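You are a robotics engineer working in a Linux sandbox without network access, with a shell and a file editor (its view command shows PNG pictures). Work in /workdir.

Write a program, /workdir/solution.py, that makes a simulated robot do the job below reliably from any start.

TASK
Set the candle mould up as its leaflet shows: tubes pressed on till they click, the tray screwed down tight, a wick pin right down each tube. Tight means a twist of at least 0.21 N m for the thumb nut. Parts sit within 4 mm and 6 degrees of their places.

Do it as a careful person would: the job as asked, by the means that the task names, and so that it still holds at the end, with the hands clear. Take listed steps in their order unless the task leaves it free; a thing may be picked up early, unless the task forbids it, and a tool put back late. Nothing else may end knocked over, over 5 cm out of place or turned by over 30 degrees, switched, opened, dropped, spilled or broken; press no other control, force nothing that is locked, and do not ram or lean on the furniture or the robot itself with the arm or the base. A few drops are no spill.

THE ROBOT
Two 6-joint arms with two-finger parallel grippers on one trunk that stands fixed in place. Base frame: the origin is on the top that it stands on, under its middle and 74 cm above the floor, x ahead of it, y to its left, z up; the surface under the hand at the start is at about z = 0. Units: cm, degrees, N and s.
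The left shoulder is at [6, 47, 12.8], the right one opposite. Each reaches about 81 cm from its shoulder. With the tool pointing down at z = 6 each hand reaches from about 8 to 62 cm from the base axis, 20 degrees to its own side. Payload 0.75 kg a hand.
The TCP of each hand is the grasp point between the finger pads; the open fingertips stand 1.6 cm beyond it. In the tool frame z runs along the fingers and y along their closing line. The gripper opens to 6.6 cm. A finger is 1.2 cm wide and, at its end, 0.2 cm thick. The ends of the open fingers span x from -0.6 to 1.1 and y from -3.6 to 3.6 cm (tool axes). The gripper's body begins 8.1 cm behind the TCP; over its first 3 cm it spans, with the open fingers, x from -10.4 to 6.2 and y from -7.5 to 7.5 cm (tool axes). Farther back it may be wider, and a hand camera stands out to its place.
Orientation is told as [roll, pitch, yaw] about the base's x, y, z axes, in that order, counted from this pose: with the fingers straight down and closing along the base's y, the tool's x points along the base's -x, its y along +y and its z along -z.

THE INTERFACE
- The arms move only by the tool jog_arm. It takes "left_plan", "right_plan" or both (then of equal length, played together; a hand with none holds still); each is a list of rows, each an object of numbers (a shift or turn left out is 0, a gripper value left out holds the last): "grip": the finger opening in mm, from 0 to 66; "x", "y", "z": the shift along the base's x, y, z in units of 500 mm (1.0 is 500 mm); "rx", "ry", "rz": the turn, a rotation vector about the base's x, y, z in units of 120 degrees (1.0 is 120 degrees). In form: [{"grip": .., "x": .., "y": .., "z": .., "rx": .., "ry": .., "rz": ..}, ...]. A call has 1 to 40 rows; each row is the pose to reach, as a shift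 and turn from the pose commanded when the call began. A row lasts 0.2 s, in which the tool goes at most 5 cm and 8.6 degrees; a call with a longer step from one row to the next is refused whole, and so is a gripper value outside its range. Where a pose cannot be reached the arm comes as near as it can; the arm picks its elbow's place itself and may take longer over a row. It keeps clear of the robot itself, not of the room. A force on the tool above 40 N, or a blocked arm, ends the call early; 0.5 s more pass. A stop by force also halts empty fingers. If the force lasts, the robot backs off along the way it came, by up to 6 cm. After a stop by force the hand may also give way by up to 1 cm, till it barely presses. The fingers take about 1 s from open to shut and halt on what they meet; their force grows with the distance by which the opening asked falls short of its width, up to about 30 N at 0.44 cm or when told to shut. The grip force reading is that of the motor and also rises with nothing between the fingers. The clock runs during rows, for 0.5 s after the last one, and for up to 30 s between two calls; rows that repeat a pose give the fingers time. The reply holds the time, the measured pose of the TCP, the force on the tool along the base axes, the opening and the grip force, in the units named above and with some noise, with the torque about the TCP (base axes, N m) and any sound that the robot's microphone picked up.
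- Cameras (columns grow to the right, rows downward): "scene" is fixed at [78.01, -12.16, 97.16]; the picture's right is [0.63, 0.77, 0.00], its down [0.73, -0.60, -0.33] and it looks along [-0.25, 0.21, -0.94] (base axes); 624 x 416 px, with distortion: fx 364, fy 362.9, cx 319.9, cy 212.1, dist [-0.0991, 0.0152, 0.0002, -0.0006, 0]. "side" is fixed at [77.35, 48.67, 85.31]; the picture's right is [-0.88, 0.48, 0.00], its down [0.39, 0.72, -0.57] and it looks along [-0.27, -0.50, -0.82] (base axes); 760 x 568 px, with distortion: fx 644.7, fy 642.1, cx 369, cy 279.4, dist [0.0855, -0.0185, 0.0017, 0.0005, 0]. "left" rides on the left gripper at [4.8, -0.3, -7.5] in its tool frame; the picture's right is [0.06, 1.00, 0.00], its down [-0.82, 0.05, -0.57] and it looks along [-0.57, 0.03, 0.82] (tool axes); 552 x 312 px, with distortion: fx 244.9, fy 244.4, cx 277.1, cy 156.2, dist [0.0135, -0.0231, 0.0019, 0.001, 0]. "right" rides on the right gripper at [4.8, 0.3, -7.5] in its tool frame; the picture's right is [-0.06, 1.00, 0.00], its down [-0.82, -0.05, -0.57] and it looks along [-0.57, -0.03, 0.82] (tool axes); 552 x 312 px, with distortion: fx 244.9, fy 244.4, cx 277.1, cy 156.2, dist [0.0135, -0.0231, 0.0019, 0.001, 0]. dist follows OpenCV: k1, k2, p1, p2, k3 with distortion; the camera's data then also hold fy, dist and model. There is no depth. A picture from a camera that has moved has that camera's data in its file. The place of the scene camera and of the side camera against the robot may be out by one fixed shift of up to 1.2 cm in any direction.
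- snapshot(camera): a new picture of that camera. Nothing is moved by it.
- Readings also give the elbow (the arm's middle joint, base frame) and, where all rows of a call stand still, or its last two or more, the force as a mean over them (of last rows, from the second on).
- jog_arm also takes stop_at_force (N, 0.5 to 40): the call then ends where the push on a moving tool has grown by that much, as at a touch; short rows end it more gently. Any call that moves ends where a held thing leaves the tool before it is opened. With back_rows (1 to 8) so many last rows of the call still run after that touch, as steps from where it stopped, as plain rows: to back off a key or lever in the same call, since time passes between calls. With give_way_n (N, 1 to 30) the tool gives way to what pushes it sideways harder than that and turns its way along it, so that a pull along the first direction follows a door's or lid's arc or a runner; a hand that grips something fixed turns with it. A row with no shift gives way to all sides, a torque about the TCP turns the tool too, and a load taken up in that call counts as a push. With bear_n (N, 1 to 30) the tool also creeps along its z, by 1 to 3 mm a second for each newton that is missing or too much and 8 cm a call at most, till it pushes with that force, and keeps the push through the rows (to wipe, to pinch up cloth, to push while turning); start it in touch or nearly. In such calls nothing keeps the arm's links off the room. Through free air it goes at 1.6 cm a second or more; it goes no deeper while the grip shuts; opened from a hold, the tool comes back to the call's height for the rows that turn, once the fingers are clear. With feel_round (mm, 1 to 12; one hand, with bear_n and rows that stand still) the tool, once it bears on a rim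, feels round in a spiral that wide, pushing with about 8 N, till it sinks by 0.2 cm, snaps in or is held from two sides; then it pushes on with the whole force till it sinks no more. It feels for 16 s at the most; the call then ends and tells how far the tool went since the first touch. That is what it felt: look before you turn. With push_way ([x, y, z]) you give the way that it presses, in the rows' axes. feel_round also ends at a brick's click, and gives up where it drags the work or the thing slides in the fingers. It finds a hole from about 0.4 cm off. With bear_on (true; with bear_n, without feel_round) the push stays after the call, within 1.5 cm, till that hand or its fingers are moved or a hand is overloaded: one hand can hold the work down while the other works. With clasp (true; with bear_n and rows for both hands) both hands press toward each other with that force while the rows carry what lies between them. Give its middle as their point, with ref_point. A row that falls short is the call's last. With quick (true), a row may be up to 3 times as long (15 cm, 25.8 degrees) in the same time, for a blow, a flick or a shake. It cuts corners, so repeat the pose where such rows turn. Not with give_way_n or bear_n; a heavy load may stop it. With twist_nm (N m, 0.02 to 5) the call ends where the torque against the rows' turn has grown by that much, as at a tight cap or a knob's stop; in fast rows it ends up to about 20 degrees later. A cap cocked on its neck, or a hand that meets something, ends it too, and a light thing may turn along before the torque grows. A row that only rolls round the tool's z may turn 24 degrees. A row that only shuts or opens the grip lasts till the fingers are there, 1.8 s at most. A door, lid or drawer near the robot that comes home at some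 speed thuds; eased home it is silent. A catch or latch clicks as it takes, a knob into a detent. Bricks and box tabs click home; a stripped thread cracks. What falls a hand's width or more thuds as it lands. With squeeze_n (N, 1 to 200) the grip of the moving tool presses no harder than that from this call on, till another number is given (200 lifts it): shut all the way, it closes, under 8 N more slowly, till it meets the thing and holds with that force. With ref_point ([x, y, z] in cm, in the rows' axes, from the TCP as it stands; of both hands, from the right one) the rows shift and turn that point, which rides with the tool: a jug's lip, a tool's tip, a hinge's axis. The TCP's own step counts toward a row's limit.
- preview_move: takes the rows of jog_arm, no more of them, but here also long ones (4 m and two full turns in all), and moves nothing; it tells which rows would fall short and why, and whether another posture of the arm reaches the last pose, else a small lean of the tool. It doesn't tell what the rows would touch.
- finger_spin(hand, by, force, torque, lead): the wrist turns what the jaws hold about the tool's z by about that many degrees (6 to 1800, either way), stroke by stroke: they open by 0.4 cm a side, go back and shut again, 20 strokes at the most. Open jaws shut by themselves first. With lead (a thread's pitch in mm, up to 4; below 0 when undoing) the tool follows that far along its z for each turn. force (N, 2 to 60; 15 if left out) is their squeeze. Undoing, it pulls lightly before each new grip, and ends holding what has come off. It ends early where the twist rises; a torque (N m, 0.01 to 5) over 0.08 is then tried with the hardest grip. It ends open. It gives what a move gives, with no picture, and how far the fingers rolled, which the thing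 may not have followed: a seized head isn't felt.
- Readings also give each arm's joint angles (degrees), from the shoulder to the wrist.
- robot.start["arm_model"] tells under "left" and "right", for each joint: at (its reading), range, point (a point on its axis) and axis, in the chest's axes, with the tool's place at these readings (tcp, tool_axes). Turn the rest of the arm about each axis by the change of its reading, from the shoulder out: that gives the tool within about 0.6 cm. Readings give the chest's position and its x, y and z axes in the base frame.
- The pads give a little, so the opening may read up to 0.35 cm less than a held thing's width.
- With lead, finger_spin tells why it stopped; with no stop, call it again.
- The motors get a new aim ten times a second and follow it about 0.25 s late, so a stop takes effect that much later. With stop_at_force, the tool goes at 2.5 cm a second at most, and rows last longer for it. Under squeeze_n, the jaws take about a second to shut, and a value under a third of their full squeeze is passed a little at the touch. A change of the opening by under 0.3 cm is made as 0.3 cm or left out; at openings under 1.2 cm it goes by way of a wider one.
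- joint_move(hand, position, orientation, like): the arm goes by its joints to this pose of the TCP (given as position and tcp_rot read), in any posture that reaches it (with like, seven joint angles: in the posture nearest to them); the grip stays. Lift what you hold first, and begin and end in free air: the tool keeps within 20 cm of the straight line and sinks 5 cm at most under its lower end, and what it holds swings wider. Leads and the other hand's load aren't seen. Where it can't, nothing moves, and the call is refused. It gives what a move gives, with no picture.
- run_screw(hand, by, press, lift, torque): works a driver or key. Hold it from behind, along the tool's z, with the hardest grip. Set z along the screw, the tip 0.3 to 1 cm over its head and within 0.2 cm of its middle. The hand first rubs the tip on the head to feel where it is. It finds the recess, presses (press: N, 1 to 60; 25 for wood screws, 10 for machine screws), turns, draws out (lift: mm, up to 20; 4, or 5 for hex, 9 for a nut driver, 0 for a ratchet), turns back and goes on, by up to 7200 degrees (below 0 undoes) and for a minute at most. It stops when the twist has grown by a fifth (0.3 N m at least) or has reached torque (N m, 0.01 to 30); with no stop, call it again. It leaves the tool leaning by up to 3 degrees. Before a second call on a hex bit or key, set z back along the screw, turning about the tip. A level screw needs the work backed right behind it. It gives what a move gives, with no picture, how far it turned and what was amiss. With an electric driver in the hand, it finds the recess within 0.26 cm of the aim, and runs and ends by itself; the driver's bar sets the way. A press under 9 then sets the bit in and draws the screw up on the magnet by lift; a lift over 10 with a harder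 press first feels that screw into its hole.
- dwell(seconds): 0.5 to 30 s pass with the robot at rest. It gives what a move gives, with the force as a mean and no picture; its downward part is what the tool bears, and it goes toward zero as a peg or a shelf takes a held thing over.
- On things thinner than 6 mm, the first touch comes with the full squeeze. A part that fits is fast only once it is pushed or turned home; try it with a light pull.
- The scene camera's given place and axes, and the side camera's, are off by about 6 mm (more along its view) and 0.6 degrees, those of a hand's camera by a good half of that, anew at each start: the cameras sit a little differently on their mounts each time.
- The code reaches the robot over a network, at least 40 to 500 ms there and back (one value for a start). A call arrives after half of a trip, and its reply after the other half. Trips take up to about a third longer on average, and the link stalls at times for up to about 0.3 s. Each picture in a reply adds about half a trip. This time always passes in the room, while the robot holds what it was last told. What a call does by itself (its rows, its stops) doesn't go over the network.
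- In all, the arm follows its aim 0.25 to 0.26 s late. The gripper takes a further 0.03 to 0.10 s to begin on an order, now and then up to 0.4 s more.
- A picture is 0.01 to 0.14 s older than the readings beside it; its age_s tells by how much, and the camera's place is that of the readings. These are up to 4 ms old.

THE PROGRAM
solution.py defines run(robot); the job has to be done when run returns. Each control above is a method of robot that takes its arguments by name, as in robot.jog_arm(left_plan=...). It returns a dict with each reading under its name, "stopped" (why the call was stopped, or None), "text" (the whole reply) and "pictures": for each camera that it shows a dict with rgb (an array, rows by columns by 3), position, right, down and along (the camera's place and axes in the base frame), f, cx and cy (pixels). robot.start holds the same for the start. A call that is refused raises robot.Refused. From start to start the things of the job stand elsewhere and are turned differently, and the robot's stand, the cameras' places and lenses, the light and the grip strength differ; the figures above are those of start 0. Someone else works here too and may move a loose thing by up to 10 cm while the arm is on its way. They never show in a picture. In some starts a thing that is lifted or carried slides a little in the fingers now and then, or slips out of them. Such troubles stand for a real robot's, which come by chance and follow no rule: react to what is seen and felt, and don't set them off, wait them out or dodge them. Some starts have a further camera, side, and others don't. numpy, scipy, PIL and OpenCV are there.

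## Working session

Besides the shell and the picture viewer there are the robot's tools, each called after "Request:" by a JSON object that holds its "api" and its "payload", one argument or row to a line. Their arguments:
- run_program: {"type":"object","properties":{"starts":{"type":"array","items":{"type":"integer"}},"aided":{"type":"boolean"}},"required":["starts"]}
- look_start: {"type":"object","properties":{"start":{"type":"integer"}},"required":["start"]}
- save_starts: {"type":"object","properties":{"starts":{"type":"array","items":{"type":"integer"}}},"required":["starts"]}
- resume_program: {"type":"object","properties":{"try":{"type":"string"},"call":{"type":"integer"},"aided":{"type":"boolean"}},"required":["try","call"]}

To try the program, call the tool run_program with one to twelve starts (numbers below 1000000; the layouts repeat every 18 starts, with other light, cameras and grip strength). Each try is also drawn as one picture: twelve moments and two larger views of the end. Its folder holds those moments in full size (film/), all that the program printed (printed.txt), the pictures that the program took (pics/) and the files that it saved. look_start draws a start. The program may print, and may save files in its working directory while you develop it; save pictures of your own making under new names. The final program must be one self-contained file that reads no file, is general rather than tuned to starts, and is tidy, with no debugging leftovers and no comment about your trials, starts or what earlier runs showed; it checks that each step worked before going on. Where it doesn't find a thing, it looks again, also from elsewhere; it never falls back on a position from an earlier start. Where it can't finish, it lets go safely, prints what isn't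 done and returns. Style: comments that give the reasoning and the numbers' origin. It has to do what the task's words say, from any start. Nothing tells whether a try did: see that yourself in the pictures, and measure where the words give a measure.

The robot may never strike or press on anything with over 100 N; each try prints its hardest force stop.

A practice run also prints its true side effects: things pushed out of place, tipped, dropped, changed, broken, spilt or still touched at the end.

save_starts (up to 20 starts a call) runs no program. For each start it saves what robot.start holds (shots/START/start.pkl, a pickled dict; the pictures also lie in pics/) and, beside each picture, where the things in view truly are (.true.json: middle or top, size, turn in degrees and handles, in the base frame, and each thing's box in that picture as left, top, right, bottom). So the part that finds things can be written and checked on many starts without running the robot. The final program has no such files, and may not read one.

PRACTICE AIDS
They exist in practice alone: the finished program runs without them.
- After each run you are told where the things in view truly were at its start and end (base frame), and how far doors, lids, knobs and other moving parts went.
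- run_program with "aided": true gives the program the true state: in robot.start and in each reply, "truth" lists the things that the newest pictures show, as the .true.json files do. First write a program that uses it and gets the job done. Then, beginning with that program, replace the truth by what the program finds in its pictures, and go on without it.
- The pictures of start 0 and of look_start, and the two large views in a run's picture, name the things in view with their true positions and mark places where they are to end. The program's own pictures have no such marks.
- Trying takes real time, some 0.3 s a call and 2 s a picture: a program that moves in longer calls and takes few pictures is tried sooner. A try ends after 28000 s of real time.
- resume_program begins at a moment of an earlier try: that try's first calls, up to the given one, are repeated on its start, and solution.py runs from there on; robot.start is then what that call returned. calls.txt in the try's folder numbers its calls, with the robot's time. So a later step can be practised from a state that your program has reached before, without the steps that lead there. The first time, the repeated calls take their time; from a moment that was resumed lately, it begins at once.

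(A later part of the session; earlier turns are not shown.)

```bash
cd /workdir; cat src/i_*.py; cat dev/aid.py; cat dev/q12.py
```

```text
# ---------------------------------------------------------------------------------------------
# The job.
# ---------------------------------------------------------------------------------------------
TIGHT, ENOUGH = 0.21, 0.3  # N m: what is asked, and what leaves room for the reading's error
PATIENCE = 6  # failed steps in a row
FINGER_EDGE = np.array([-1.05, 0, -0.95])  # on the fingers' straight edge, 2.5 cm from the tip

# How a part goes into its place. It first touches `entry` above it; it is lined up `gap` higher,
# with its leading `tips` right to `within`, and is in if it then goes `dip` deeper. A tilt
# counts with `lever` and a turn with `span`. `mouth` holds the points that a camera should see.
Fit = collections.namedtuple("Fit", "entry gap dip tips within lever span mouth")


def steady(readings):
    """The highest mean of two successive readings; a single twist is read 0.03 N m off."""
    return max(np.convolve([0, *readings], (0.5, 0.5)))


class Job(Handler):
    def __init__(self, robot):
        super().__init__(robot)
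        self.seats = [Place(self.foot, pose(None, (x, 0, TUBE_TOP - TUBE_LENGTH / 2)), kind) for x, kind in SEATS]
        self.deck = Place(self.foot, pose(None, TUBE_TOP * UP))
        self.studs = [Place(self.foot, pose(None, (x, 0, THREAD_TOP + NUT_HEIGHT / 2))) for x in (-POST_X, POST_X)]
        self.holes = [Place(self.tray, pose(None, (x, 0, TRAY_FLOOR + PIN_HEAD - PIN_LENGTH))) for x, _ in SEATS]

    def sits(self, arm, thing, target, cameras, shift, tilt):
        """Whether the thing that the arm has let go is seen within so much of the target. If so, it is
        taken to be there. A wrong no costs much, so it takes three looks from different sides."""
        left, point = thing.state, thing.shape.spots.mean(0)
        for again in (1, 1, 0):
            seen = max(self.look(name, thing).verdict[thing] or 0 for name in cameras)
            off = inverse(target.pose) @ thing.pose
            turned = min(apart(np.eye(4), m)[1] for m in likenesses(thing, off)) * (thing is self.tray)
            if seen > 0.4 and norm(apply(off, point) - point) < shift and max(
                    turned, angle_between(off[:3, 2], UP)) < tilt:
                thing.put(target.pose, doubt(0.05, 3 / thing.radius), target.base)
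                target.thing = thing
                return True
            if again:
                thing.put(target.base.pose @ left, doubt(0.25, 3), target.base)
                cameras = self.watch(arm, apply(target.pose, thing.shape.spots), [], cameras[0])
        thing.put(thing.pose, doubt(0.2, 2))  # it counts as loose
        thing.found = seen > 0.5
        return False

    def fit_tube(self):
        plan = self.fetch(self.tubes, self.tube_board.place, [seat for seat in self.seats if not seat.thing])
        arm, tube, seat, clicks = plan.arm, plan.thing, plan.goal, self.clicks
        entry = PLUG_TOP - TUBE_TOP + TUBE_LENGTH
        mouth = around(TUBE_RADIUS[tube.kind] + 0.1, [entry + 0.3 - TUBE_LENGTH / 2])
        cameras = self.enter(arm, seat, Fit(entry, 0.5, 0.5, [-TUBE_LENGTH / 2 * UP], 0.1, 4, 0.3, mouth))
        self.press(arm, tube.state[:3, 3], range(4, 21, 3), 1.0)
        self.let_go(arm, self.foot)
        if not self.sits(arm, tube, seat, cameras, 0.35, 3):
            raise Trouble("the tube doesn't stand on its plug")
        seat.fast = self.clicks > clicks

    def press_flat(self, seat):
        """The pads slip along steel at about 20 N. For more, the nearly shut fingers are laid
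        across the rim: tilted by 70 degrees, their lower edges are level."""
        tube, clicks = seat.thing, self.clicks
        top = pose(None, tube.place + UP * TUBE_LENGTH / 2)
        poses = [top @ spin @ pose(leaning(0, 69, 180)) @ pose(None, -FINGER_EDGE) for spin in SPINS]
        stances = {arm: self.stance(arm, [shifted(m, 0.8 * UP) for m in poses], 0.6, 3, but=[tube])
                   for arm in self.arms.values()}
        arm = min(stances, key=lambda arm: stances[arm].cost)
        m = stances[arm].pose
        if m is None:
            raise Trouble("no hand gets onto the tube's rim")
        self.go(arm, arm.reach(shifted(m, 3 * UP), 0), grip=0.6)
        self.review(arm.side)
        self.look(arm.side, tube)
        m = pose(m[:3, :3], tube.place + UP * TUBE_LENGTH / 2) @ pose(None, -FINGER_EDGE)
        self.glide(arm, shifted(m, 0.6 * UP), step=0.8)
        self.settle(arm, shifted(m, 0.6 * UP), 0.1)
        self.glide(arm, m, step=0.4)
        self.press(arm, FINGER_EDGE, range(4, 35, 3), 1.5)
        self.glide(arm, shifted(m, 3 * UP))
        if self.clicks == clicks:
            raise Trouble("the tube doesn't click")
        seat.fast = True

    def fit_tray(self):
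        arm, entry = self.fetch([self.tray], self.tray.place, [self.deck]).arm, STUD_TOP - TUBE_TOP
        holes = grid((-POST_X, POST_X), [0], [0])
        mouth = np.vstack([around(0.6, [entry]) + hole for hole in holes])
        cameras = self.enter(arm, self.deck, Fit(entry, 0.4, 0.7, holes, 0.07, 4, POST_X, mouth))
        self.glide(arm, self.aligned(arm, self.deck.pose), step=0.4)
        self.let_go(arm, self.foot)
        if not self.sits(arm, self.tray, self.deck, cameras, 0.35, 2):
            raise Trouble("the tray doesn't lie on the tubes")

    def fit_nut(self):
        plan = self.fetch(self.nuts, self.pin_board.place, [stud for stud in self.studs if not stud.thing])
        entry, tip = STUD_TOP - THREAD_TOP, -NUT_HEIGHT / 2 * UP
        fit = Fit(entry, 0.3, 0.7, [tip], 0.06, 1, 0.1, tip + around(0.6, (0.4, entry)))
        cameras = self.enter(plan.arm, plan.goal, fit)
        self.let_go(plan.arm, self.foot)
        if not self.sits(plan.arm, plan.thing, plan.goal, cameras, 0.4, 8):
            raise Trouble("the nut isn't on its stud")

    def strokes(self, stud):
        """The best arm and tool poses, in the foot's frame, for turning a nut clockwise. Upright, only
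        the last joint turns; where the arm is too short for that, the hand leans and goes round on a
        cone. It stays at one height, with the fingertips 7 mm over the tray."""
        best, axis = (np.inf,), pose(None, (stud.at[0, 3], 0, THREAD_END + 0.6))
        for arm, tilt, roll in itertools.product(self.arms.values(), range(0, 41, 5), (0, 180)):
            grip = low_grip(0, 0, -0.3, tilt, roll) @ pose(None, (PAD_MIDDLE * (tilt == 0), 0, 0))
            arcs, last = [[]], None
            for angle in range(360, -360, -10) if (tilt / 20) ** 2 < best[0] else ():
                m = axis @ pose(rot_z(angle)) @ grip
                q = arm.reach(self.foot.pose @ m, 8)
                cost = np.inf if q is None or q[2] < 42 else arm.strain(q) + self.crowding(
                    arm, [self.foot.pose @ m], hand_balls(2 * NUT_RADIUS + 1), [stud.thing])
                if cost > 8 or last is None or np.abs(q - last).max() > 30:
                    arcs.append([])
                if cost <= 8:
                    arcs[-1].append((cost, m))
                last = q
            for arc, n in itertools.product(arcs, (5, 7, 10, 15, 22)):
                for costs, poses in (zip(*arc[i:i + n]) for i in range(len(arc) - n + 1)):
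                    best = min(best, (max(costs) + (tilt / 20) ** 2 + 2 * (tilt > 0) + 30 / (n - 1), arm, poses), key=lambda b: b[0])
        if len(best) == 1:
            raise Trouble("no hand can turn the nut")
        return best[1:]

    def stroke(self, arm, poses, stops, idle=None):
        """Turn through the poses, open, and turn back. Tells the twist that was read at the `stops`
        (numbers of poses). With `idle`, an empty stroke's readings, it takes the nut along, tells
        what comes on top of those, and goes no farther than is enough."""
        def turn_through(steps, lead, relax):
            path = [arm.reach(shifted(self.foot.pose @ poses[k], -lead * k / 36 * UP), -4) for k in steps]
            if any(q is None for q in path) or self.follow(arm, path, relax)["stopped"]:
                raise Trouble("the %s hand can't go round the nut" % arm.side)

        self.look(arm.side)
        self.settle(arm, self.foot.pose @ poses[0], 0.15, weights=(1, 1, 0.6, 3, 3, 0.3), tries=2)
        if idle:
            self.grip(arm, 0)
            if abs(arm.opening - arm.width) > 0.4:
                raise Trouble("the fingers closed to %.1f cm on the nut" % arm.opening)
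        read = []
        for begin, end in zip([0, *stops], stops):
            turn_through(range(begin + 1, end + 1), PITCH, False)
            read.append(arm.torque[2] - (idle(end) if idle else 0))
            if idle and steady(read) > ENOUGH:
                break
        self.play(arm, [arm.lead(arm.q, 0)], grip=arm.width + 1)
        turn_through(range(end - 1, -1, -1), 0, True)
        return read

    def screw(self, stud):
        """Stroke by stroke down the thread. The twist that is read in an empty stroke is the wrist's
        friction. Near the thread's end the twist is read at every pose, in which it grows by about
        0.05 N m. If the pads slip before it is ENOUGH, a few more strokes get what they can."""
        (arm, poses), nut = self.strokes(stud), stud.thing
        self.park(self.other(arm))
        self.go(arm, arm.reach(shifted(self.foot.pose @ poses[0], 3.5 * UP), -4), grip=OPEN)
        self.review(arm.side)
        nut.loosen(doubt((0, 0, 0.4), 0))
        support = self.look(arm.side, nut).verdict[nut]
        if support is not None and support < 0.3:
            nut.lose()
            stud.thing = None
            raise Trouble("the nut is no longer on its stud")
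        arm.exit, arm.width, steps = UP, width(nut), range(1, len(poses))
        self.glide(arm, shifted(self.foot.pose @ poses[0], 2.3 * UP), grip=arm.width + 1)
        self.settle(arm, shifted(self.foot.pose @ poses[0], 2.3 * UP), 0.15)
        self.glide(arm, self.foot.pose @ poses[0], step=0.7)
        idle = np.polynomial.Polynomial.fit(steps, self.stroke(arm, poses, steps), 2 if len(steps) > 6 else 0)
        best, hard, thread = 0, 0, (THREAD_TOP - THREAD_END) / PITCH
        for turns in np.arange(1, 36 * (thread + 4) / len(steps)) * len(steps) / 36:
            read = self.stroke(arm, poses, steps if hard or turns > thread - 0.7 else steps[-1:], idle)
            best, hard = max(best, steady(read)), hard + (max(read) > 0.17)
            note('F twist %.2f turns %.2f' % (best, turns), np.array(read), idle(np.array(steps)) if turns < len(steps) / 35 else '')
            if best > ENOUGH or hard > 4 and best > TIGHT:
                break
        self.let_go(arm)
        if best < TIGHT:
            raise Trouble("the nut has taken only %.2f N m" % best)
        stud.at = pose(None, (stud.at[0, 3], 0, THREAD_END + NUT_HEIGHT / 2))
        nut.put(stud.pose, doubt((0.05, 0.05, 0.5), 1), self.foot)
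        cameras = self.watch(arm, apply(stud.pose, around(NUT_RADIUS, (-0.7, 0.7))), [], arm.side)
        if max(self.look(name, nut).verdict[nut] or 0 for name in cameras) > 0.5 and (
                nut.place[2] > stud.pose[2, 3] + 0.4):
            raise Trouble("the nut is tight before it is down")
        note('F nut', nut.place - stud.pose[:3, 3])
        nut.put(stud.pose, doubt(0.05, 1), self.foot)
        stud.fast = True

    def fit_pin(self):
        """The pin's round tip finds the hole from 1.5 mm off, and below that the plug's funnel."""
        plan = self.fetch(self.pins, self.pin_board.place, [hole for hole in self.holes if not hole.thing])
        arm, hole, entry = plan.arm, plan.goal, PIN_LENGTH - PIN_HEAD
        cameras = self.enter(arm, hole, Fit(entry, 0.4, 0.9, [np.zeros(3)], 0.07, 1.5, 0.1, around(0.3, (entry, entry + 2))), 8)
        for height in (5, 2, 0.05):
            self.glide(arm, shifted(self.aligned(arm, hole.pose), height * UP), step=0.5)
            if height > 1:
                self.look_at_load(arm, cameras, 0.4)
        self.let_go(arm, self.tray)
        if not self.sits(arm, plan.thing, hole, cameras, 0.35, 6):
            raise Trouble("the pin isn't right down")

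    def agenda(self):
        """What isn't done, each with the step that does it, in the leaflet's order."""
        if not self.surveyed:
            yield "the parts aren't found", self.survey
        for seat in self.seats:
            if seat.thing and not seat.fast:
                yield "a tube hasn't clicked", functools.partial(self.press_flat, seat)
        if not all(seat.thing for seat in self.seats):
            yield "not all tubes are on", self.fit_tube
        if not self.deck.thing:
            yield "the tray isn't on", self.fit_tray
        for stud in self.studs:
            if stud.thing and not stud.fast:
                yield "a nut isn't tight", functools.partial(self.screw, stud)
        if not all(stud.thing for stud in self.studs):
            yield "not both nuts are on", self.fit_nut
        if not all(hole.thing for hole in self.holes):
            yield "not all wick pins are in", self.fit_pin

    def recover(self):
        """Get the hands free and out from among the things; each step is tried for itself."""
        for arm, step in itertools.product(self.arms.values(), (self.back_off, self.stow, self.stow, self.leave)):
            try:
                step(arm)
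            except Trouble as trouble:
                print("Trouble:", trouble)

    def stow(self, arm):
        """Set the load down on a free spot, or else lay it where it came from."""
        thing = arm.load
        if thing:
            held = [Plan(0, arm, thing, Grip(0, inverse(thing.state), arm.width), None, None, None)]
            costs = [(plan.cost + norm(spot[:3, 3] - thing.place) / 20, spot)
                     for spot in self.spots(thing) for plan in self.extend(held, spot, True)]
            self.put_down(arm, min(costs + [(20, arm.origin)], key=lambda option: option[0])[1])

    def leave(self, arm):
        if arm.load or arm.exit is not None:
            arm.exit = UP if arm.exit is None else arm.exit
            self.let_go(arm)

    def work(self):
        """Each step checks its own result. One that fails is taken up anew, from what is seen then."""
        failures = 0
        while failures < PATIENCE:
            _, step = next(self.agenda(), (None, None))
            if not step:
                break
            try:
                step()
                failures, self.tried = 0, []
            except Trouble as trouble:
                print("Trouble:", trouble)
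                self.recover()
                failures += 1
        for arm in self.arms.values():
            with contextlib.suppress(Trouble):
                self.park(arm)
        return [what for what, _ in self.agenda()]


def run(robot):
    left = Job(robot).work()
    print("Not done: %s." % "; ".join(left) if left else "The mould is set up.")


# ===== development aids =====
import pickle, time, os, traceback, sys
np.set_printoptions(precision=2, suppress=True, linewidth=200)
DEV = {'log': None, 'robot': None, 'n': 0, 'quiet': ('left joints allow', 'right joints allow')}
def note(*a):
    r = DEV['robot']
    if DEV['log'] is None: DEV['log'] = open('notes.txt', 'w') if r else sys.stdout
    print('%4d' % (r.count if r else 0), *a, file=DEV['log'], flush=True)
class Logged:
    def __init__(s, robot, count=0):
        s._r = robot; s.start = robot.start; s.Refused = robot.Refused; s.log = [('start', {}, robot.start, None)]; s.rig = None; s.time = 0; s.count = count; DEV['robot'] = s; s.t0 = time.time()
    def __getattr__(s, name):
        def f(**k):
            aims = {h: (a.aim.copy(), a.lost) for h, a in s.rig.arms.items()} if s.rig else None
            try: r = getattr(s._r, name)(**k)
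            except s.Refused as e: note('REFUSED', name, e); raise
            s.count += 1
            s.log.append((name, k, r if name != 'snapshot' else {}, aims, s.count)); s.time = r.get('time', s.time)
            odd = [l for l in r['text'].split('\n') if not l.startswith(('left_', 'right_', 'time', 'chest', 'truth'))] if name != 'snapshot' else []
            odd = [l for l in odd if l.strip() and not l.startswith(DEV.get('quiet', ('zzz',)))]
            if odd: note('  <', name, {a: b for a, b in k.items() if 'plan' not in a and name != 'joint_move'}, ' | '.join(odd)[:420])
            return r
        return f
    def save(s): pickle.dump(s.log, open('log.pkl', 'wb'))
def truth_world(rig, truth):
    out = {}
    for t in truth:
        n = t['name']; c = np.array(t['centre'], float); flat = pose(rot_z(t['yaw']), (c[0], c[1], 0)); d = doubt((.05, .05, .005), (.01, .01, .4))
        if 'foot' in n: th = rig.add('foot', foot_shape()); th.put(flat, d)
        elif 'tray' in n: th = rig.add('tray', tray_shape()); th.put(flat, d)
        elif n == 'tube board': th = rig.add('tube board', tube_board_shape()); th.put(flat, d)
        elif n == 'wick pin board': th = rig.add('pin board', pin_board_shape()); th.put(flat, d)
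        elif 'leaflet' in n: th = rig.add('leaflet', leaflet_shape()); th.put(flat @ pose(rot_z(180)) @ pose(rot_x(-LEAFLET_LEAN), (0, -9.87, 0)) if flat[0, 1] > 0 else flat @ pose(rot_x(-LEAFLET_LEAN), (0, -9.87, 0)), doubt((.5, .5, .01), (1, .01, 1)))
        elif n == 'wick pin': th = rig.add('pin', pin_shape()); th.put(pose(None, c - (0, 0, PIN_LENGTH / 2)), doubt(.1, .7))
        elif 'nut' in n: th = rig.add('nut', nut_shape()); th.put(pose(None, c), doubt(.1, 1 + t.get('tilt', 0)))
        elif 'tube' in n:
            kind = n.split()[0]; th = rig.add('tube', tube_shape(kind), kind); th.put(pose(None, c), doubt(.1, 1))
        else: continue
        th.true = t; out.setdefault(th.name, []).append(th)
    return out
def overlay(view, things, scale=2, verdict=None):
    im = cv2.resize(view.rgb[..., ::-1], None, fx=scale, fy=scale, interpolation=cv2.INTER_CUBIC)
    for th in things:
        if not th.found: continue
        t = Trace(view, th); v = (verdict or {}).get(th)
        col = (255, 160, 0) if v is None else (0, 255, 0) if v >= .3 else (255, 0, 255)
        for u in t.uv: cv2.circle(im, tuple(int(round(x)) for x in (u + .5) * scale - .5), 1 if scale > 2 else 0, col, -1)
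        if len(t.uv) and v is not None: cv2.putText(im, '%.2f' % v, tuple(int(x) for x in t.uv.max(0) * scale), 0, .45, (255, 255, 0), 1)
    return im
def tag(t): return (t.kind or t.name).replace(' board', 'B')
def brief(x):
    if isinstance(x, Arm): return x.side
    if isinstance(x, Plan): return 'Plan(%.1f %s %s take %.1f %s give %.1f %s)' % (x.cost, x.arm.side, tag(x.thing), x.take.cost, brief(x.take.pose), x.give.cost, brief(x.give.pose)) + ' goal ' + brief(x.goal)
    if isinstance(x, Fit) or callable(x) or isinstance(x, dict) and 'left_opening' not in x: return ''
    if isinstance(x, Thing): return tag(x)
    if isinstance(x, Place): return '@' + str(x.at[:3, 3].round(1))
    if isinstance(x, np.ndarray): return str(x[:3, 3].round(2)) + ('/%.0f' % angle_between(x[:3, 2], -UP)) if x.shape == (4, 4) else str(x.round(1)) if x.ndim == 1 else '..'
    if isinstance(x, (list, tuple)): return '[' + ','.join(map(brief, x[:6])) + ']'
    if isinstance(x, float): return '%.2f' % x
    if isinstance(x, dict): return ('STOP ' if x.get('stopped') else '') + 'open %.2f %.2f' % (x['left_opening'], x['right_opening'])
    if isinstance(x, View): return ''
    if hasattr(x, 'brief'): return x.brief()
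    return str(x)[:40]
def traced(cls, *names, after=False):
    for name in names:
        def wrap(f, name=name):
            def g(self, *a, **k):
                if not after: note('>', name, *map(brief, a))
                t = time.time(); r = f(self, *a, **k)
                if after: note(' ', name, *map(brief, a), '->', brief(r), '(%.1fs)' % (time.time() - t))
                return r
            return g
        if hasattr(cls, name): setattr(cls, name, wrap(getattr(cls, name)))
_look = Bench.look
def look(self, name, *a, **k):
    v = _look(self, name, *a, **k)
    note('  look', name, ' '.join('%s %.2f' % (tag(t), s) for t, s in v.verdict.items() if s is not None))
    if DEV['robot']:
        os.makedirs('o', exist_ok=True); cv2.imwrite('o/%04d_%s.jpg' % (DEV['robot'].count, name), overlay(v, self.things, 2, v.verdict), [1, 88])
    return v
Bench.look = look
_find = find
def find(rig, views, wanted, region, least):
    if DEV['robot'] and wanted and wanted[0].name in ('tube', 'nut', 'pin'): dump(rig, 'find%04d.pk' % DEV['robot'].count, (views, wanted, region, least), views)
    t = time.time(); r = _find(rig, views, wanted, region, least)
    note('  find', brief(wanted), np.round(region), '->', [brief(t.pose) if t.found else None for t in wanted], ['%s %.2f' % (k or '', s) for s, k, _ in sorted(r, key=lambda t: -t[0])[:5]], '(%.1fs)' % (time.time() - t))
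    return r
traced(Rig, 'travel', 'settle', after=True)
traced(Bench, 'hunt', 'seek_nearby')
traced(Rig, 'grip', after=True)
traced(Handler, 'take', 'bring', 'watch', 'let_go', 'put_down')
traced(Handler, 'inspect', 'line_up', 'height', after=True)
traced(Planner, 'choose', after=True)
traced(Job, 'recover', 'press_flat')
_sits = Job.sits
def sits(self, arm, thing, target, cameras, *a):
    put = thing.put
    def spy(m, *a, **k):
        rel(self, thing, target); put(m, *a, **k)
    thing.put = spy
    try: r = _sits(self, arm, thing, target, cameras, *a)
    finally: del thing.put
    note('SITS', r); return r
Job.sits = sits
_lu, _h = Handler.line_up, Handler.height
def tips(self, thing, target, fit):
    m = min([inverse(target.pose) @ thing.pose @ s for s in (SPINS[0], SPINS[12])], key=lambda m: -m[0, 0]) if thing is self.tray else inverse(target.pose) @ thing.pose
    note('   TIPS', *(apply(m, fit.tips) - fit.tips), 'tilt', m[:2, 2] / DEG)
def lu(self, arm, cameras, target, height, fit):
    r = _lu(self, arm, cameras, target, height, fit); tips(self, arm.load, target, fit); return r
def hh(self, thing, target, fit):
    tips(self, thing, target, fit); return _h(self, thing, target, fit)
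Handler.line_up, Handler.height = lu, hh
_print = print
def print(*a, **k):
    _print(*a, **k)
    if DEV['robot'] and 'file' not in k: note('PRINT', *a)
def as_core():
    import types
    if __name__ == 'core': return
    m = sys.modules['core'] = types.ModuleType('core'); m.__dict__.update(globals())
    for c in list(globals().values()):
        if isinstance(c, type) and c.__module__ == __name__: c.__module__ = 'core'
def dump(job, file, extra, views=()):
    as_core(); r, job.robot = job.robot, None
    vs = list(job.samples.values()) + list(views); kept = [dict(v.__dict__) for v in vs]
    for v in vs: v._gaps, v._nearness, v._paints, v.smooth = {}, {}, {}, None
    try: pickle.dump((job, extra, vs), open(file, 'wb'))
    finally:
        job.robot = r
        for v, k in list(zip(vs, kept))[::-1]: v.__dict__.update(k)
def undump(file):
    as_core(); job, extra, vs = pickle.load(open(file, 'rb'))
    for v in vs: v.smooth = cv2.GaussianBlur(v.rgb.astype(np.float32), (0, 0), 0.7); v._gaps = {}
    return job, extra
def checkpoint(job, name):
    r = job.robot; dump(job, '%s.ck' % name, r.count); note('CHECKPOINT', name, 'time %.0f real %.0f' % (r.time, time.time() - r.t0))

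def start_job(robot, ck=None):
    if ck:
        job, count = undump(ck); robot = Logged(robot, count); job.robot = robot
        for a in job.arms.values(): a.read(robot.start) if 'left_opening' in robot.start else 0
    else: robot = Logged(robot); job = Job(robot)
    robot.rig = job
    return robot, job
def rel(job, thing, target):
    m = inverse(target.pose) @ thing.pose
    p = thing.shape.spots.mean(0); note('REL', tag(thing), apply(m, p) - p, 'tilt', m[:2, 2] * np.sign(m[2, 2]) / DEG)
_play = Rig.play
def play(self, arm, aims, *a, **k):
    r = _play(self, arm, aims, *a, **k)
    if sys._getframe(1).f_code.co_name == 'press':
        L = sys._getframe(1).f_locals; note('    push', L['push'], 'F', arm.force, 'd', apply(arm.pose, L['point']) - apply(L['goal'], L['point']), 'q-q*', arm.q - L['q'], 'extra', L['extra'])
    return r
Rig.play = play
def resume(robot, name):
    import glob
    s = os.getcwd().rsplit('_start', 1)[1]
    f = sorted(glob.glob('/workdir/runs/*_start%s/%s.ck' % (s, name)))[-1]
    robot, job = start_job(robot, f)
    job.surveyed = True; job.tried = getattr(job, 'tried', [])
    if not hasattr(job, 'seats'):
        fresh = Job(robot)
        job.seats, job.deck, job.studs, job.holes = fresh.seats, fresh.deck, fresh.studs, fresh.holes
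        for p in job.seats + job.studs + [job.deck]: p.base = job.foot
        for p in job.holes: p.base = job.tray
        for k, t in job.seated.items(): job.seats[k].thing, job.seats[k].fast = t, True
        if job.tray.parent is job.foot: job.deck.thing = job.tray
        for k, t in getattr(job, 'started', {}).items(): job.studs[k].thing = t
    for p in job.pins: p.shape = pin_shape()
    return robot, job

_lal = Handler.look_at_load
def lal(self, arm, cameras, slid):
    th = arm.load; before = th.state
    try: _lal(self, arm, cameras, slid)
    finally:
        d = th.state @ inverse(before); note('   LOAD', tag(th), 'slid', slid, 'moved', d[:3, 3], turn_vector(d[:3, :3]) / DEG, 'open %.2f' % arm.opening, 't %.0f' % (self.robot.time))
Handler.look_at_load = lal
def truth(job, cam='scene', what='nut', label=''):
    r = job.robot.snapshot(camera=cam); T = r.get('truth') or []
    f = [t for t in T if 'foot' in t['name']]
    if not f: note('TRUTH none', [t['name'] for t in T]); return
    F = pose(rot_z(f[0]['yaw']), (*f[0]['centre'][:2], 0)); F = F if F[:3, 0] @ job.foot.pose[:3, 0] > 0 else F @ SPINS[12]
    note('TRUTH', label, 'foot', f[0]['centre'], f[0]['yaw'], *['| %s %s yaw %s tilt %s' % (t['name'][:9], apply(inverse(F), t['centre']), t.get('yaw'), t.get('tilt')) for t in T if what in t['name'] and t['centre'][2] > 5 and abs(apply(inverse(F), t['centre'])[1]) < 4])

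def full(robot, job=None):
    if job is None: robot, job = start_job(robot)
    agenda, n = job.agenda, [0]
    def spy():
        for what, step in agenda():
            def go(step=step, what=what):
                del job.agenda
                try: n[0] += 1; checkpoint(job, 'c%04d' % robot.count); note('STEP', what)
                finally: job.agenda = spy
                if n[0] > DEV.get('most', 99): raise SystemError('enough')
                r = job.robot; del job.agenda
                try: step()
                finally: job.agenda = spy
            yield what, go
    job.agenda = spy
    try: left = job.work(); print('LEFT', left, 'time %.0f real %.0f' % (robot.time, time.time() - robot.t0))
    except Exception: traceback.print_exc(); note('EXC', traceback.format_exc())
    finally: robot.save()
def run(robot):
    full(robot)
```

```bash
cd /workdir; cat dev/g.sh; ls runs | tail -20; for r in runs/038*; do echo == $r; grep -h "PRINT\|EXC" $r/notes.txt | cut -c1-170; done
```

```text
#!/bin/bash
# g.sh run from to [pattern]
awk -v a=${2:-0} -v b=${3:-99999} '$1>=a && $1<=b' /workdir/runs/$1/notes.txt | egrep "${4:-STEP|EXC|choose|heard|REL|PRINT|SITS|stopped|line_up|TIPS|LOAD|TRUTH|F twist|F nut|reach|find|inspect}" | sed 's/\[slim,stout,slim,stout,slim,stout\]//; s/\[@[^>]*\]\] ->/->/; s/  */ /g' | cut -c1-${W:-150}
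032_start14
033_start14
034_start14
035_start14
036_start14
037_start0
037_start3
037_start6
038_start18
038_start19
038_start20
038_start22
038_start23
038_start25
038_start26
038_start27
038_start28
038_start30
038_start31
038_start35
== runs/038_start18
 567 PRINT Trouble: the nut slipped out of the fingers
1096 PRINT LEFT [] time 2470 real 3762
== runs/038_start19
== runs/038_start20
 278 PRINT Trouble: the nut has moved
 757 PRINT Trouble: the nut doesn't go into its place
1187 PRINT Trouble: the pin isn't right down
1331 PRINT LEFT [] time 3076 real 4328
== runs/038_start22
 177 PRINT Trouble: no hand gets onto the tube's rim
 177 PRINT Trouble: no hand gets onto the tube's rim
 177 PRINT Trouble: no hand gets onto the tube's rim
 177 PRINT Trouble: no hand gets onto the tube's rim
 177 PRINT Trouble: no hand gets onto the tube's rim
 177 PRINT Trouble: no hand gets onto the tube's rim
 181 PRINT LEFT ["a tube hasn't clicked", 'not all tubes are on', "the tray isn't on", 'not both nuts are on', 'not all wick pins are in'] time 394 real 1232
== runs/038_start23
== runs/038_start25
 224 PRINT Trouble: the tube doesn't go into its place
1214 PRINT Trouble: out of the left arm's reach
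1590 PRINT LEFT [] time 3521 real 4978
== runs/038_start26
== runs/038_start27
 257 PRINT Trouble: the tube isn't in the fingers as it should be
 737 PRINT Trouble: the nut doesn't go into its place
 822 PRINT Trouble: the nut isn't in the fingers as it should be
1354 PRINT LEFT [] time 3087 real 4384
== runs/038_start28
== runs/038_start30
 208 PRINT Trouble: the right arm was stopped on its way
 364 PRINT Trouble: the nut isn't in the fingers as it should be
 411 PRINT Trouble: the nut isn't in the fingers as it should be
 412 PRINT Trouble: the nut can't be put in place as it is held
 412 PRINT Trouble: the nut can't be put in place as it is held
 515 PRINT Trouble: something holds the nut back
 516 PRINT Trouble: the nut can't be put in place as it is held
 516 PRINT Trouble: the nut can't be put in place as it is held
 625 PRINT Trouble: the nut isn't in the fingers as it should be
 626 PRINT Trouble: the nut can't be put in place as it is held
 626 PRINT Trouble: the nut can't be put in place as it is held
 655 PRINT Trouble: the nut isn't in the fingers as it should be
 686 PRINT Trouble: the nut isn't in the fingers as it should be
 687 PRINT Trouble: the nut can't be put in place as it is held
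 687 PRINT Trouble: the nut can't be put in place as it is held
 692 PRINT LEFT ['not both nuts are on', 'not all wick pins are in'] time 1325 real 2341
== runs/038_start31
== runs/038_start35
 600 PRINT Trouble: no nut is to be seen where a hand can take it
 666 PRINT Trouble: no nut is to be seen where a hand can take it
 731 PRINT Trouble: no nut is to be seen where a hand can take it
 797 PRINT Trouble: no nut is to be seen where a hand can take it
 862 PRINT Trouble: no nut is to be seen where a hand can take it
 927 PRINT Trouble: no nut is to be seen where a hand can take it
 930 PRINT LEFT ['not both nuts are on', 'not all wick pins are in'] time 3432 real 4436
```

```bash
cd /workdir; W=210 dev/g.sh 038_start30 290 415 "STEP|choose|look|LOAD|TIPS|line_up|watch|bring|PRINT|settle|put_down|let_go" | head -120
```

```text
 290 look scene foot 0.76 tray 0.85 tubeB 0.92 pinB 0.92
 291 look side foot 0.79 tray 0.73 tubeB 0.94 pinB 0.93
 293 look left foot 0.85 tray 0.91 pinB 0.90
 293 choose [nut,nut,nut] -> Plan(1.6 left nut take 1.2 [44.04 35.91 2.51]/53 give 0.3 [47.8 12.55 14.25]/10) goal @[13.1 0. 13. ] (1.6s)
 296 look left pinB 0.92
 298 look left pinB 0.96 nut 0.80
 300 settle left [41.34 35.73 4.33]/52 0.30 -> 0.31 (2.3s)
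 303 settle left [43.51 35.84 2.73]/52 0.15 -> 0.20 (2.0s)
 305 settle left [44.15 35.87 2.25]/52 0.15 -> 0.12 (1.1s)
 308 look left pinB 0.98 nut 0.82
 308 LOAD nut slid 1 moved [-0.25 0.01 0.53] [-0.27 -5.38 0.04] open 2.82 t 716
 308 > bring left [47.68 12.65 13.03]/180
 309 > watch left .. [[47.43 12.8 14.7 ]/4,[47.01 13.09 21.68]/4] left
 312 look right foot 0.64 tray 0.74 pinB 0.91
 313 look right foot 0.64 tray 0.73 pinB 0.91 nut 0.29
 314 look left foot 0.94 tray 0.83 pinB 0.90 nut 0.78
 315 look right foot 0.65 tray 0.72 pinB 0.91 nut 0.31
 316 look left foot 0.97 tray 0.85 pinB 0.91 nut 0.75
 316 LOAD nut slid 1 moved [-0.03 -0.01 0.06] [ 0.08 0.47 -0.01] open 2.82 t 730
 316 settle left [47.41 12.82 15.96]/5 0.06 [47.7 12.6 13.4] [1,1,0.30,1,1,0.10] -> 0.84 (0.0s)
 322 settle left [47.41 12.82 15.96]/5 0.04 [47.7 12.6 13.4] [1,1,0.30,1,1,0.10] -> 0.16 (8.9s)
 323 look right foot 0.77 tray 0.72 pinB 0.91 nut 0.22
 324 look left foot 0.96 tray 0.81 pinB 0.88 nut 0.78
 325 look right foot 0.83 tray 0.69 pinB 0.90 nut 0.31
 326 look left foot 0.96 tray 0.85 pinB 0.94 nut 0.82
 326 LOAD nut slid 0.1 moved [-0.01 -0.01 0.01] [-0.42 -0.03 0.03] open 2.82 t 744
 326 settle left [47.41 12.82 15.96]/5 0.06 [47.7 12.6 13.4] [1,1,0.30,1,1,0.10] -> 0.14 (0.0s)
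 331 settle left [47.41 12.82 15.96]/5 0.04 [47.7 12.6 13.4] [1,1,0.30,1,1,0.10] -> 0.23 (10.0s)
 332 look right foot 0.73 tray 0.72 pinB 0.91 nut 0.26
 333 look left foot 0.96 tray 0.86 pinB 0.92 nut 0.82
 334 look right foot 0.70 tray 0.73 pinB 0.90 nut 0.55
 335 look left foot 0.95 tray 0.81 pinB 0.92 nut 0.05
 335 LOAD nut slid 0.1 moved [-0.09 -0.09 -0.99] [ 1.33 -1.67 -0.08] open 2.82 t 754
 335 settle left [47.42 12.92 14.96]/3 0.06 [47.7 12.6 13.4] [1,1,0.30,1,1,0.10] -> 0.46 (0.0s)
 341 settle left [47.42 12.92 14.96]/3 0.04 [47.7 12.6 13.4] [1,1,0.30,1,1,0.10] -> 0.17 (12.3s)
 342 look right foot 0.68 tray 0.73 pinB 0.92 nut 0.32
 343 look left foot 0.96 tray 0.89 pinB 0.91 nut 0.16
 344 look right foot 0.68 tray 0.71 pinB 0.91 nut 0.34
 345 look left foot 0.94 tray 0.85 pinB 0.95 nut 0.81
 345 LOAD nut slid 0.1 moved [0.16 0.19 0.95] [ 1.8 0.76 -0.09] open 2.82 t 766
 345 settle left [47.39 12.66 15.92]/5 0.06 [47.7 12.6 13.4] [1,1,0.30,1,1,0.10] -> 0.48 (0.0s)
 351 settle left [47.39 12.66 15.92]/5 0.04 [47.7 12.6 13.4] [1,1,0.30,1,1,0.10] -> 0.14 (8.9s)
 352 look right foot 0.76 tray 0.76 pinB 0.90 nut 0.21
 353 look left foot 0.97 tray 0.86 pinB 0.91 nut 0.83
 354 look right foot 0.81 tray 0.75 pinB 0.91 nut 0.32
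 355 look left foot 0.98 tray 0.84 pinB 0.95 nut 0.74
 355 LOAD nut slid 0.1 moved [-0. 0.01 -0.01] [ 0.54 0.07 -0.03] open 2.82 t 778
 355 settle left [47.38 12.66 15.91]/5 0.06 [47.7 12.6 13.4] [1,1,0.30,1,1,0.10] -> 0.13 (0.0s)
 360 settle left [47.38 12.66 15.91]/5 0.04 [47.7 12.6 13.4] [1,1,0.30,1,1,0.10] -> 0.19 (9.4s)
 361 look right foot 0.63 tray 0.74 pinB 0.90 nut 0.32
 362 look left foot 0.95 tray 0.86 pinB 0.96 nut 0.74
 363 look right foot 0.72 tray 0.76 pinB 0.89 nut 0.37
 364 look left foot 0.97 tray 0.84 pinB 0.95 nut 0.31
 364 LOAD nut slid 0.1 moved [ 0.26 -0.04 0.12] [ 0.37 -18.76 -1.23] open 2.82 t 788
 364 PRINT Trouble: the nut isn't in the fingers as it should be
 365 > put_down left [41. 20. 0.8]/180
 365 > bring left [41. 20. 0.8]/180
 370 look left foot 0.94 pinB 1.00 nut 0.49
 370 LOAD nut slid 1 moved [ 0. -0.01 0. ] [0. 0. 0.] open 2.82 t 808
 372 > let_go left
 374 STEP not both nuts are on
 375 look scene foot 0.83 tray 0.84 tubeB 0.93 pinB 0.88
 376 look side foot 0.84 tray 0.76 tubeB 0.94 pinB 0.94
 378 look left pinB 0.91
 378 choose [nut,nut,nut] -> Plan(2.8 left nut take 2.3 [41.48 19.85 1.92]/22 give 0.0 [47.71 13.25 14.11]/20) goal @[13.1 0. 13. ] (1.8s)
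 380 look left foot 0.86 pinB 0.98
 382 look left foot 0.93 pinB 1.00 nut 1.00
 382 settle left [40.29 20.24 5.11]/20 0.30 -> 0.21 (0.0s)
 385 settle left [41.29 19.99 2.62]/20 0.15 -> 0.19 (2.1s)
 388 settle left [41.58 19.91 1.88]/20 0.15 -> 0.28 (2.1s)
 391 look left foot 0.94 pinB 0.93 nut 0.91
 391 LOAD nut slid 1 moved [-0.07 0.06 0.15] [ 0.7 -2.38 0.26] open 2.82 t 847
 391 > bring left [47.7 12.66 13.03]/180
 394 > watch left .. [[47.62 13.24 14.11]/23,[47.06 15.91 20.56]/23] left
 397 look right foot 0.67 tray 0.70 pinB 0.92
 398 look right foot 0.70 tray 0.72 pinB 0.92 nut 0.44
 399 look left tray 0.96 pinB 0.92 nut 0.71
 400 look right foot 0.67 tray 0.69 pinB 0.90 nut 0.40
 401 look left tray 0.94 pinB 0.94 nut 0.69
 401 LOAD nut slid 1 moved [ 0.08 -0.04 -0.25] [-3.09 3.08 -1.27] open 2.82 t 868
 401 settle left [47.6 13.23 15.05]/20 0.06 [47.7 12.7 13.4] [1,1,0.30,1,1,0.10] -> 0.92 (0.0s)
 407 settle left [47.6 13.23 15.05]/20 0.04 [47.7 12.7 13.4] [1,1,0.30,1,1,0.10] -> 0.18 (10.0s)
 408 look right foot 0.77 tray 0.68 pinB 0.92 nut 0.30
 409 look left tray 0.87 pinB 0.98 nut 0.57
 410 look right foot 0.67 tray 0.68 pinB 0.93 nut 0.40
 411 look left tray 0.80 pinB 0.96 nut 0.43
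 411 LOAD nut slid 0.1 moved [-0.01 0.03 -0.07] [-1.24 16.43 -1.31] open 2.82 t 881
 411 PRINT Trouble: the nut isn't in the fingers as it should be
 412 > put_down left [42.09 19.69 0.85]/178
 412 > bring left [42.09 19.69 0.85]/178
 412 PRINT Trouble: the nut can't be put in place as it is held
 412 > put_down left [42.09 19.69 0.85]/178
 412 > bring left [42.09 19.69 0.85]/178
 412 PRINT Trouble: the nut can't be put in place as it is held
 412 > let_go left
 414 STEP not both nuts are on
 415 look scene foot 0.81 tray 0.80 tubeB 0.93 pinB 0.86
```

```bash
cd /workdir/dev; cat t33.py; cat t36.py; cat world.py
```

```text
from core import *
log=pickle.load(open(sys.argv[1]+'/log.pkl','rb')); side=sys.argv[2]
for e in log[1:]:
    name,k,r,aims,n=e
    if int(sys.argv[3])<=n<=int(sys.argv[4]) and name!='snapshot':
        print(n,name[:4],'%.0f'%r['time'],'aim0',aims[side][0],'q',np.array(r[side+'_joint angles'])[REAL_JOINTS],'F',r[side+'_contact_force'],'T',r[side+'_ft_torque'],r[side+'_opening'],r[side+'_gripper_force'])
print(log[0][2].get('arm_model',{}).get(side,{}).get('range'))
from world import *
import core
core.note=lambda *a: None
what=sys.argv[2]
for s in range(int(sys.argv[1]),18,2):
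    t0=time.time(); out=[]
    if 't' in what:
        j=world(s,0); out.append('T '+desc(j.choose([j.tray],[j.deck])))
    if 'n' in what:
        j=world(s,1)
        for st in j.studs:
            p=j.choose(j.nuts,[st]); out.append('N '+desc(p)+(' det' if p and not p.goal.base else ''))
    if 'p' in what:
        j=world(s,3)
        for k in range(4):
            p=j.choose(j.pins,[h for h in j.holes if not h.thing]); out.append('%s'%desc(p)+(' det' if p and not p.goal.base else ''))
            if not p or not p.goal.base: break
            p.thing.put(p.goal.pose,doubt(.01,.01),j.tray); p.goal.thing=p.thing
    print('%2d'%s,' | '.join(out),'%.0fs'%(time.time()-t0),flush=True)
from core import *
from t9 import truth_of, R
def world(s, stage):
    r=R(); r.start=pickle.load(open(f'/workdir/shots/{s}/start.pkl','rb')); j=Job(r); T=truth_of(s); d=doubt(.01,.01)
    pins=iter(j.pins); nuts=iter(j.nuts)
    if not any(t['name']=='wick pin board' for t in T):
        P=[t for t in T if t['name']=='wick pin']; c=np.mean([t['centre'] for t in P],0); y=P[0]['yaw']
        T=T+[dict(name='wick pin board',centre=c-rot_z(y)@(0,4.5,0),yaw=y)]
    for t in T:
        n=t['name']; c=np.array(t['centre'],float); flat=pose(rot_z(t['yaw']),(c[0],c[1],0))
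        if 'foot' in n: j.foot.put(flat,d)
        elif 'tray' in n: j.tray.put(flat,d)
        elif n=='tube board': j.tube_board.put(flat,d)
        elif n=='wick pin board': j.pin_board.put(flat,d)
        elif 'leaflet' in n: j.leaflet.put((flat@pose(rot_z(180)) if flat[0,1]>0 else flat)@pose(rot_x(-LEAFLET_LEAN),(0,-9.87,0)),d)
        elif n=='wick pin': next(pins).put(pose(None,c-(0,0,PIN_LENGTH/2)),d,None)
        elif 'mould tube' in n and stage<0:
            [u for u in j.tubes if u.kind==n.split()[0] and not u.found][0].put(pose(rot_z(t['yaw'])@rot_x(t.get('tilt',0)),c),d)
    for t in T:
        if 'nut' in t['name']:
            c=np.array(t['centre'],float); o=apply(inverse(j.pin_board.pose),c); k=int(abs(o[1])-8>abs(o[0])-9); out=j.pin_board.pose[:3,k]*np.sign(o[k])
            next(nuts).put(pose(rot_z(heading(out))@rot_y(t['tilt']),c),d)
    for k,(x,kind) in enumerate(SEATS if stage>=0 else ()):
        t=[t for t in j.tubes if t.kind==kind and not t.found][0]; t.put(j.seats[k].pose,d,j.foot)
    if stage>0: j.tray.put(j.foot.pose@pose(None,(0,0,TUBE_TOP)),d,j.foot)
    if stage>1:
        for n,st in zip(j.nuts,j.studs): n.put(shifted(st.pose,-.8*UP*(stage>2)),d,j.foot); st.thing=n
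    j.view('scene',r.start['pictures']['scene'])
    for a in j.arms.values(): a.q=PARKED.copy()
    return j
def desc(p):
    if not p: return '   none   '
    return '%s %4.1f t%2.0f/%2.0f%s e%2.0f/%2.0f'%(p.arm.side[0],p.cost,angle_between(p.take.pose[:3,2],-UP),angle_between(p.give.pose[:3,2],-UP),'^' if p.give.pose[2,0]>0 else 'v',p.arm.reach(p.take.pose)[2],p.arm.reach(p.give.pose)[2])
```

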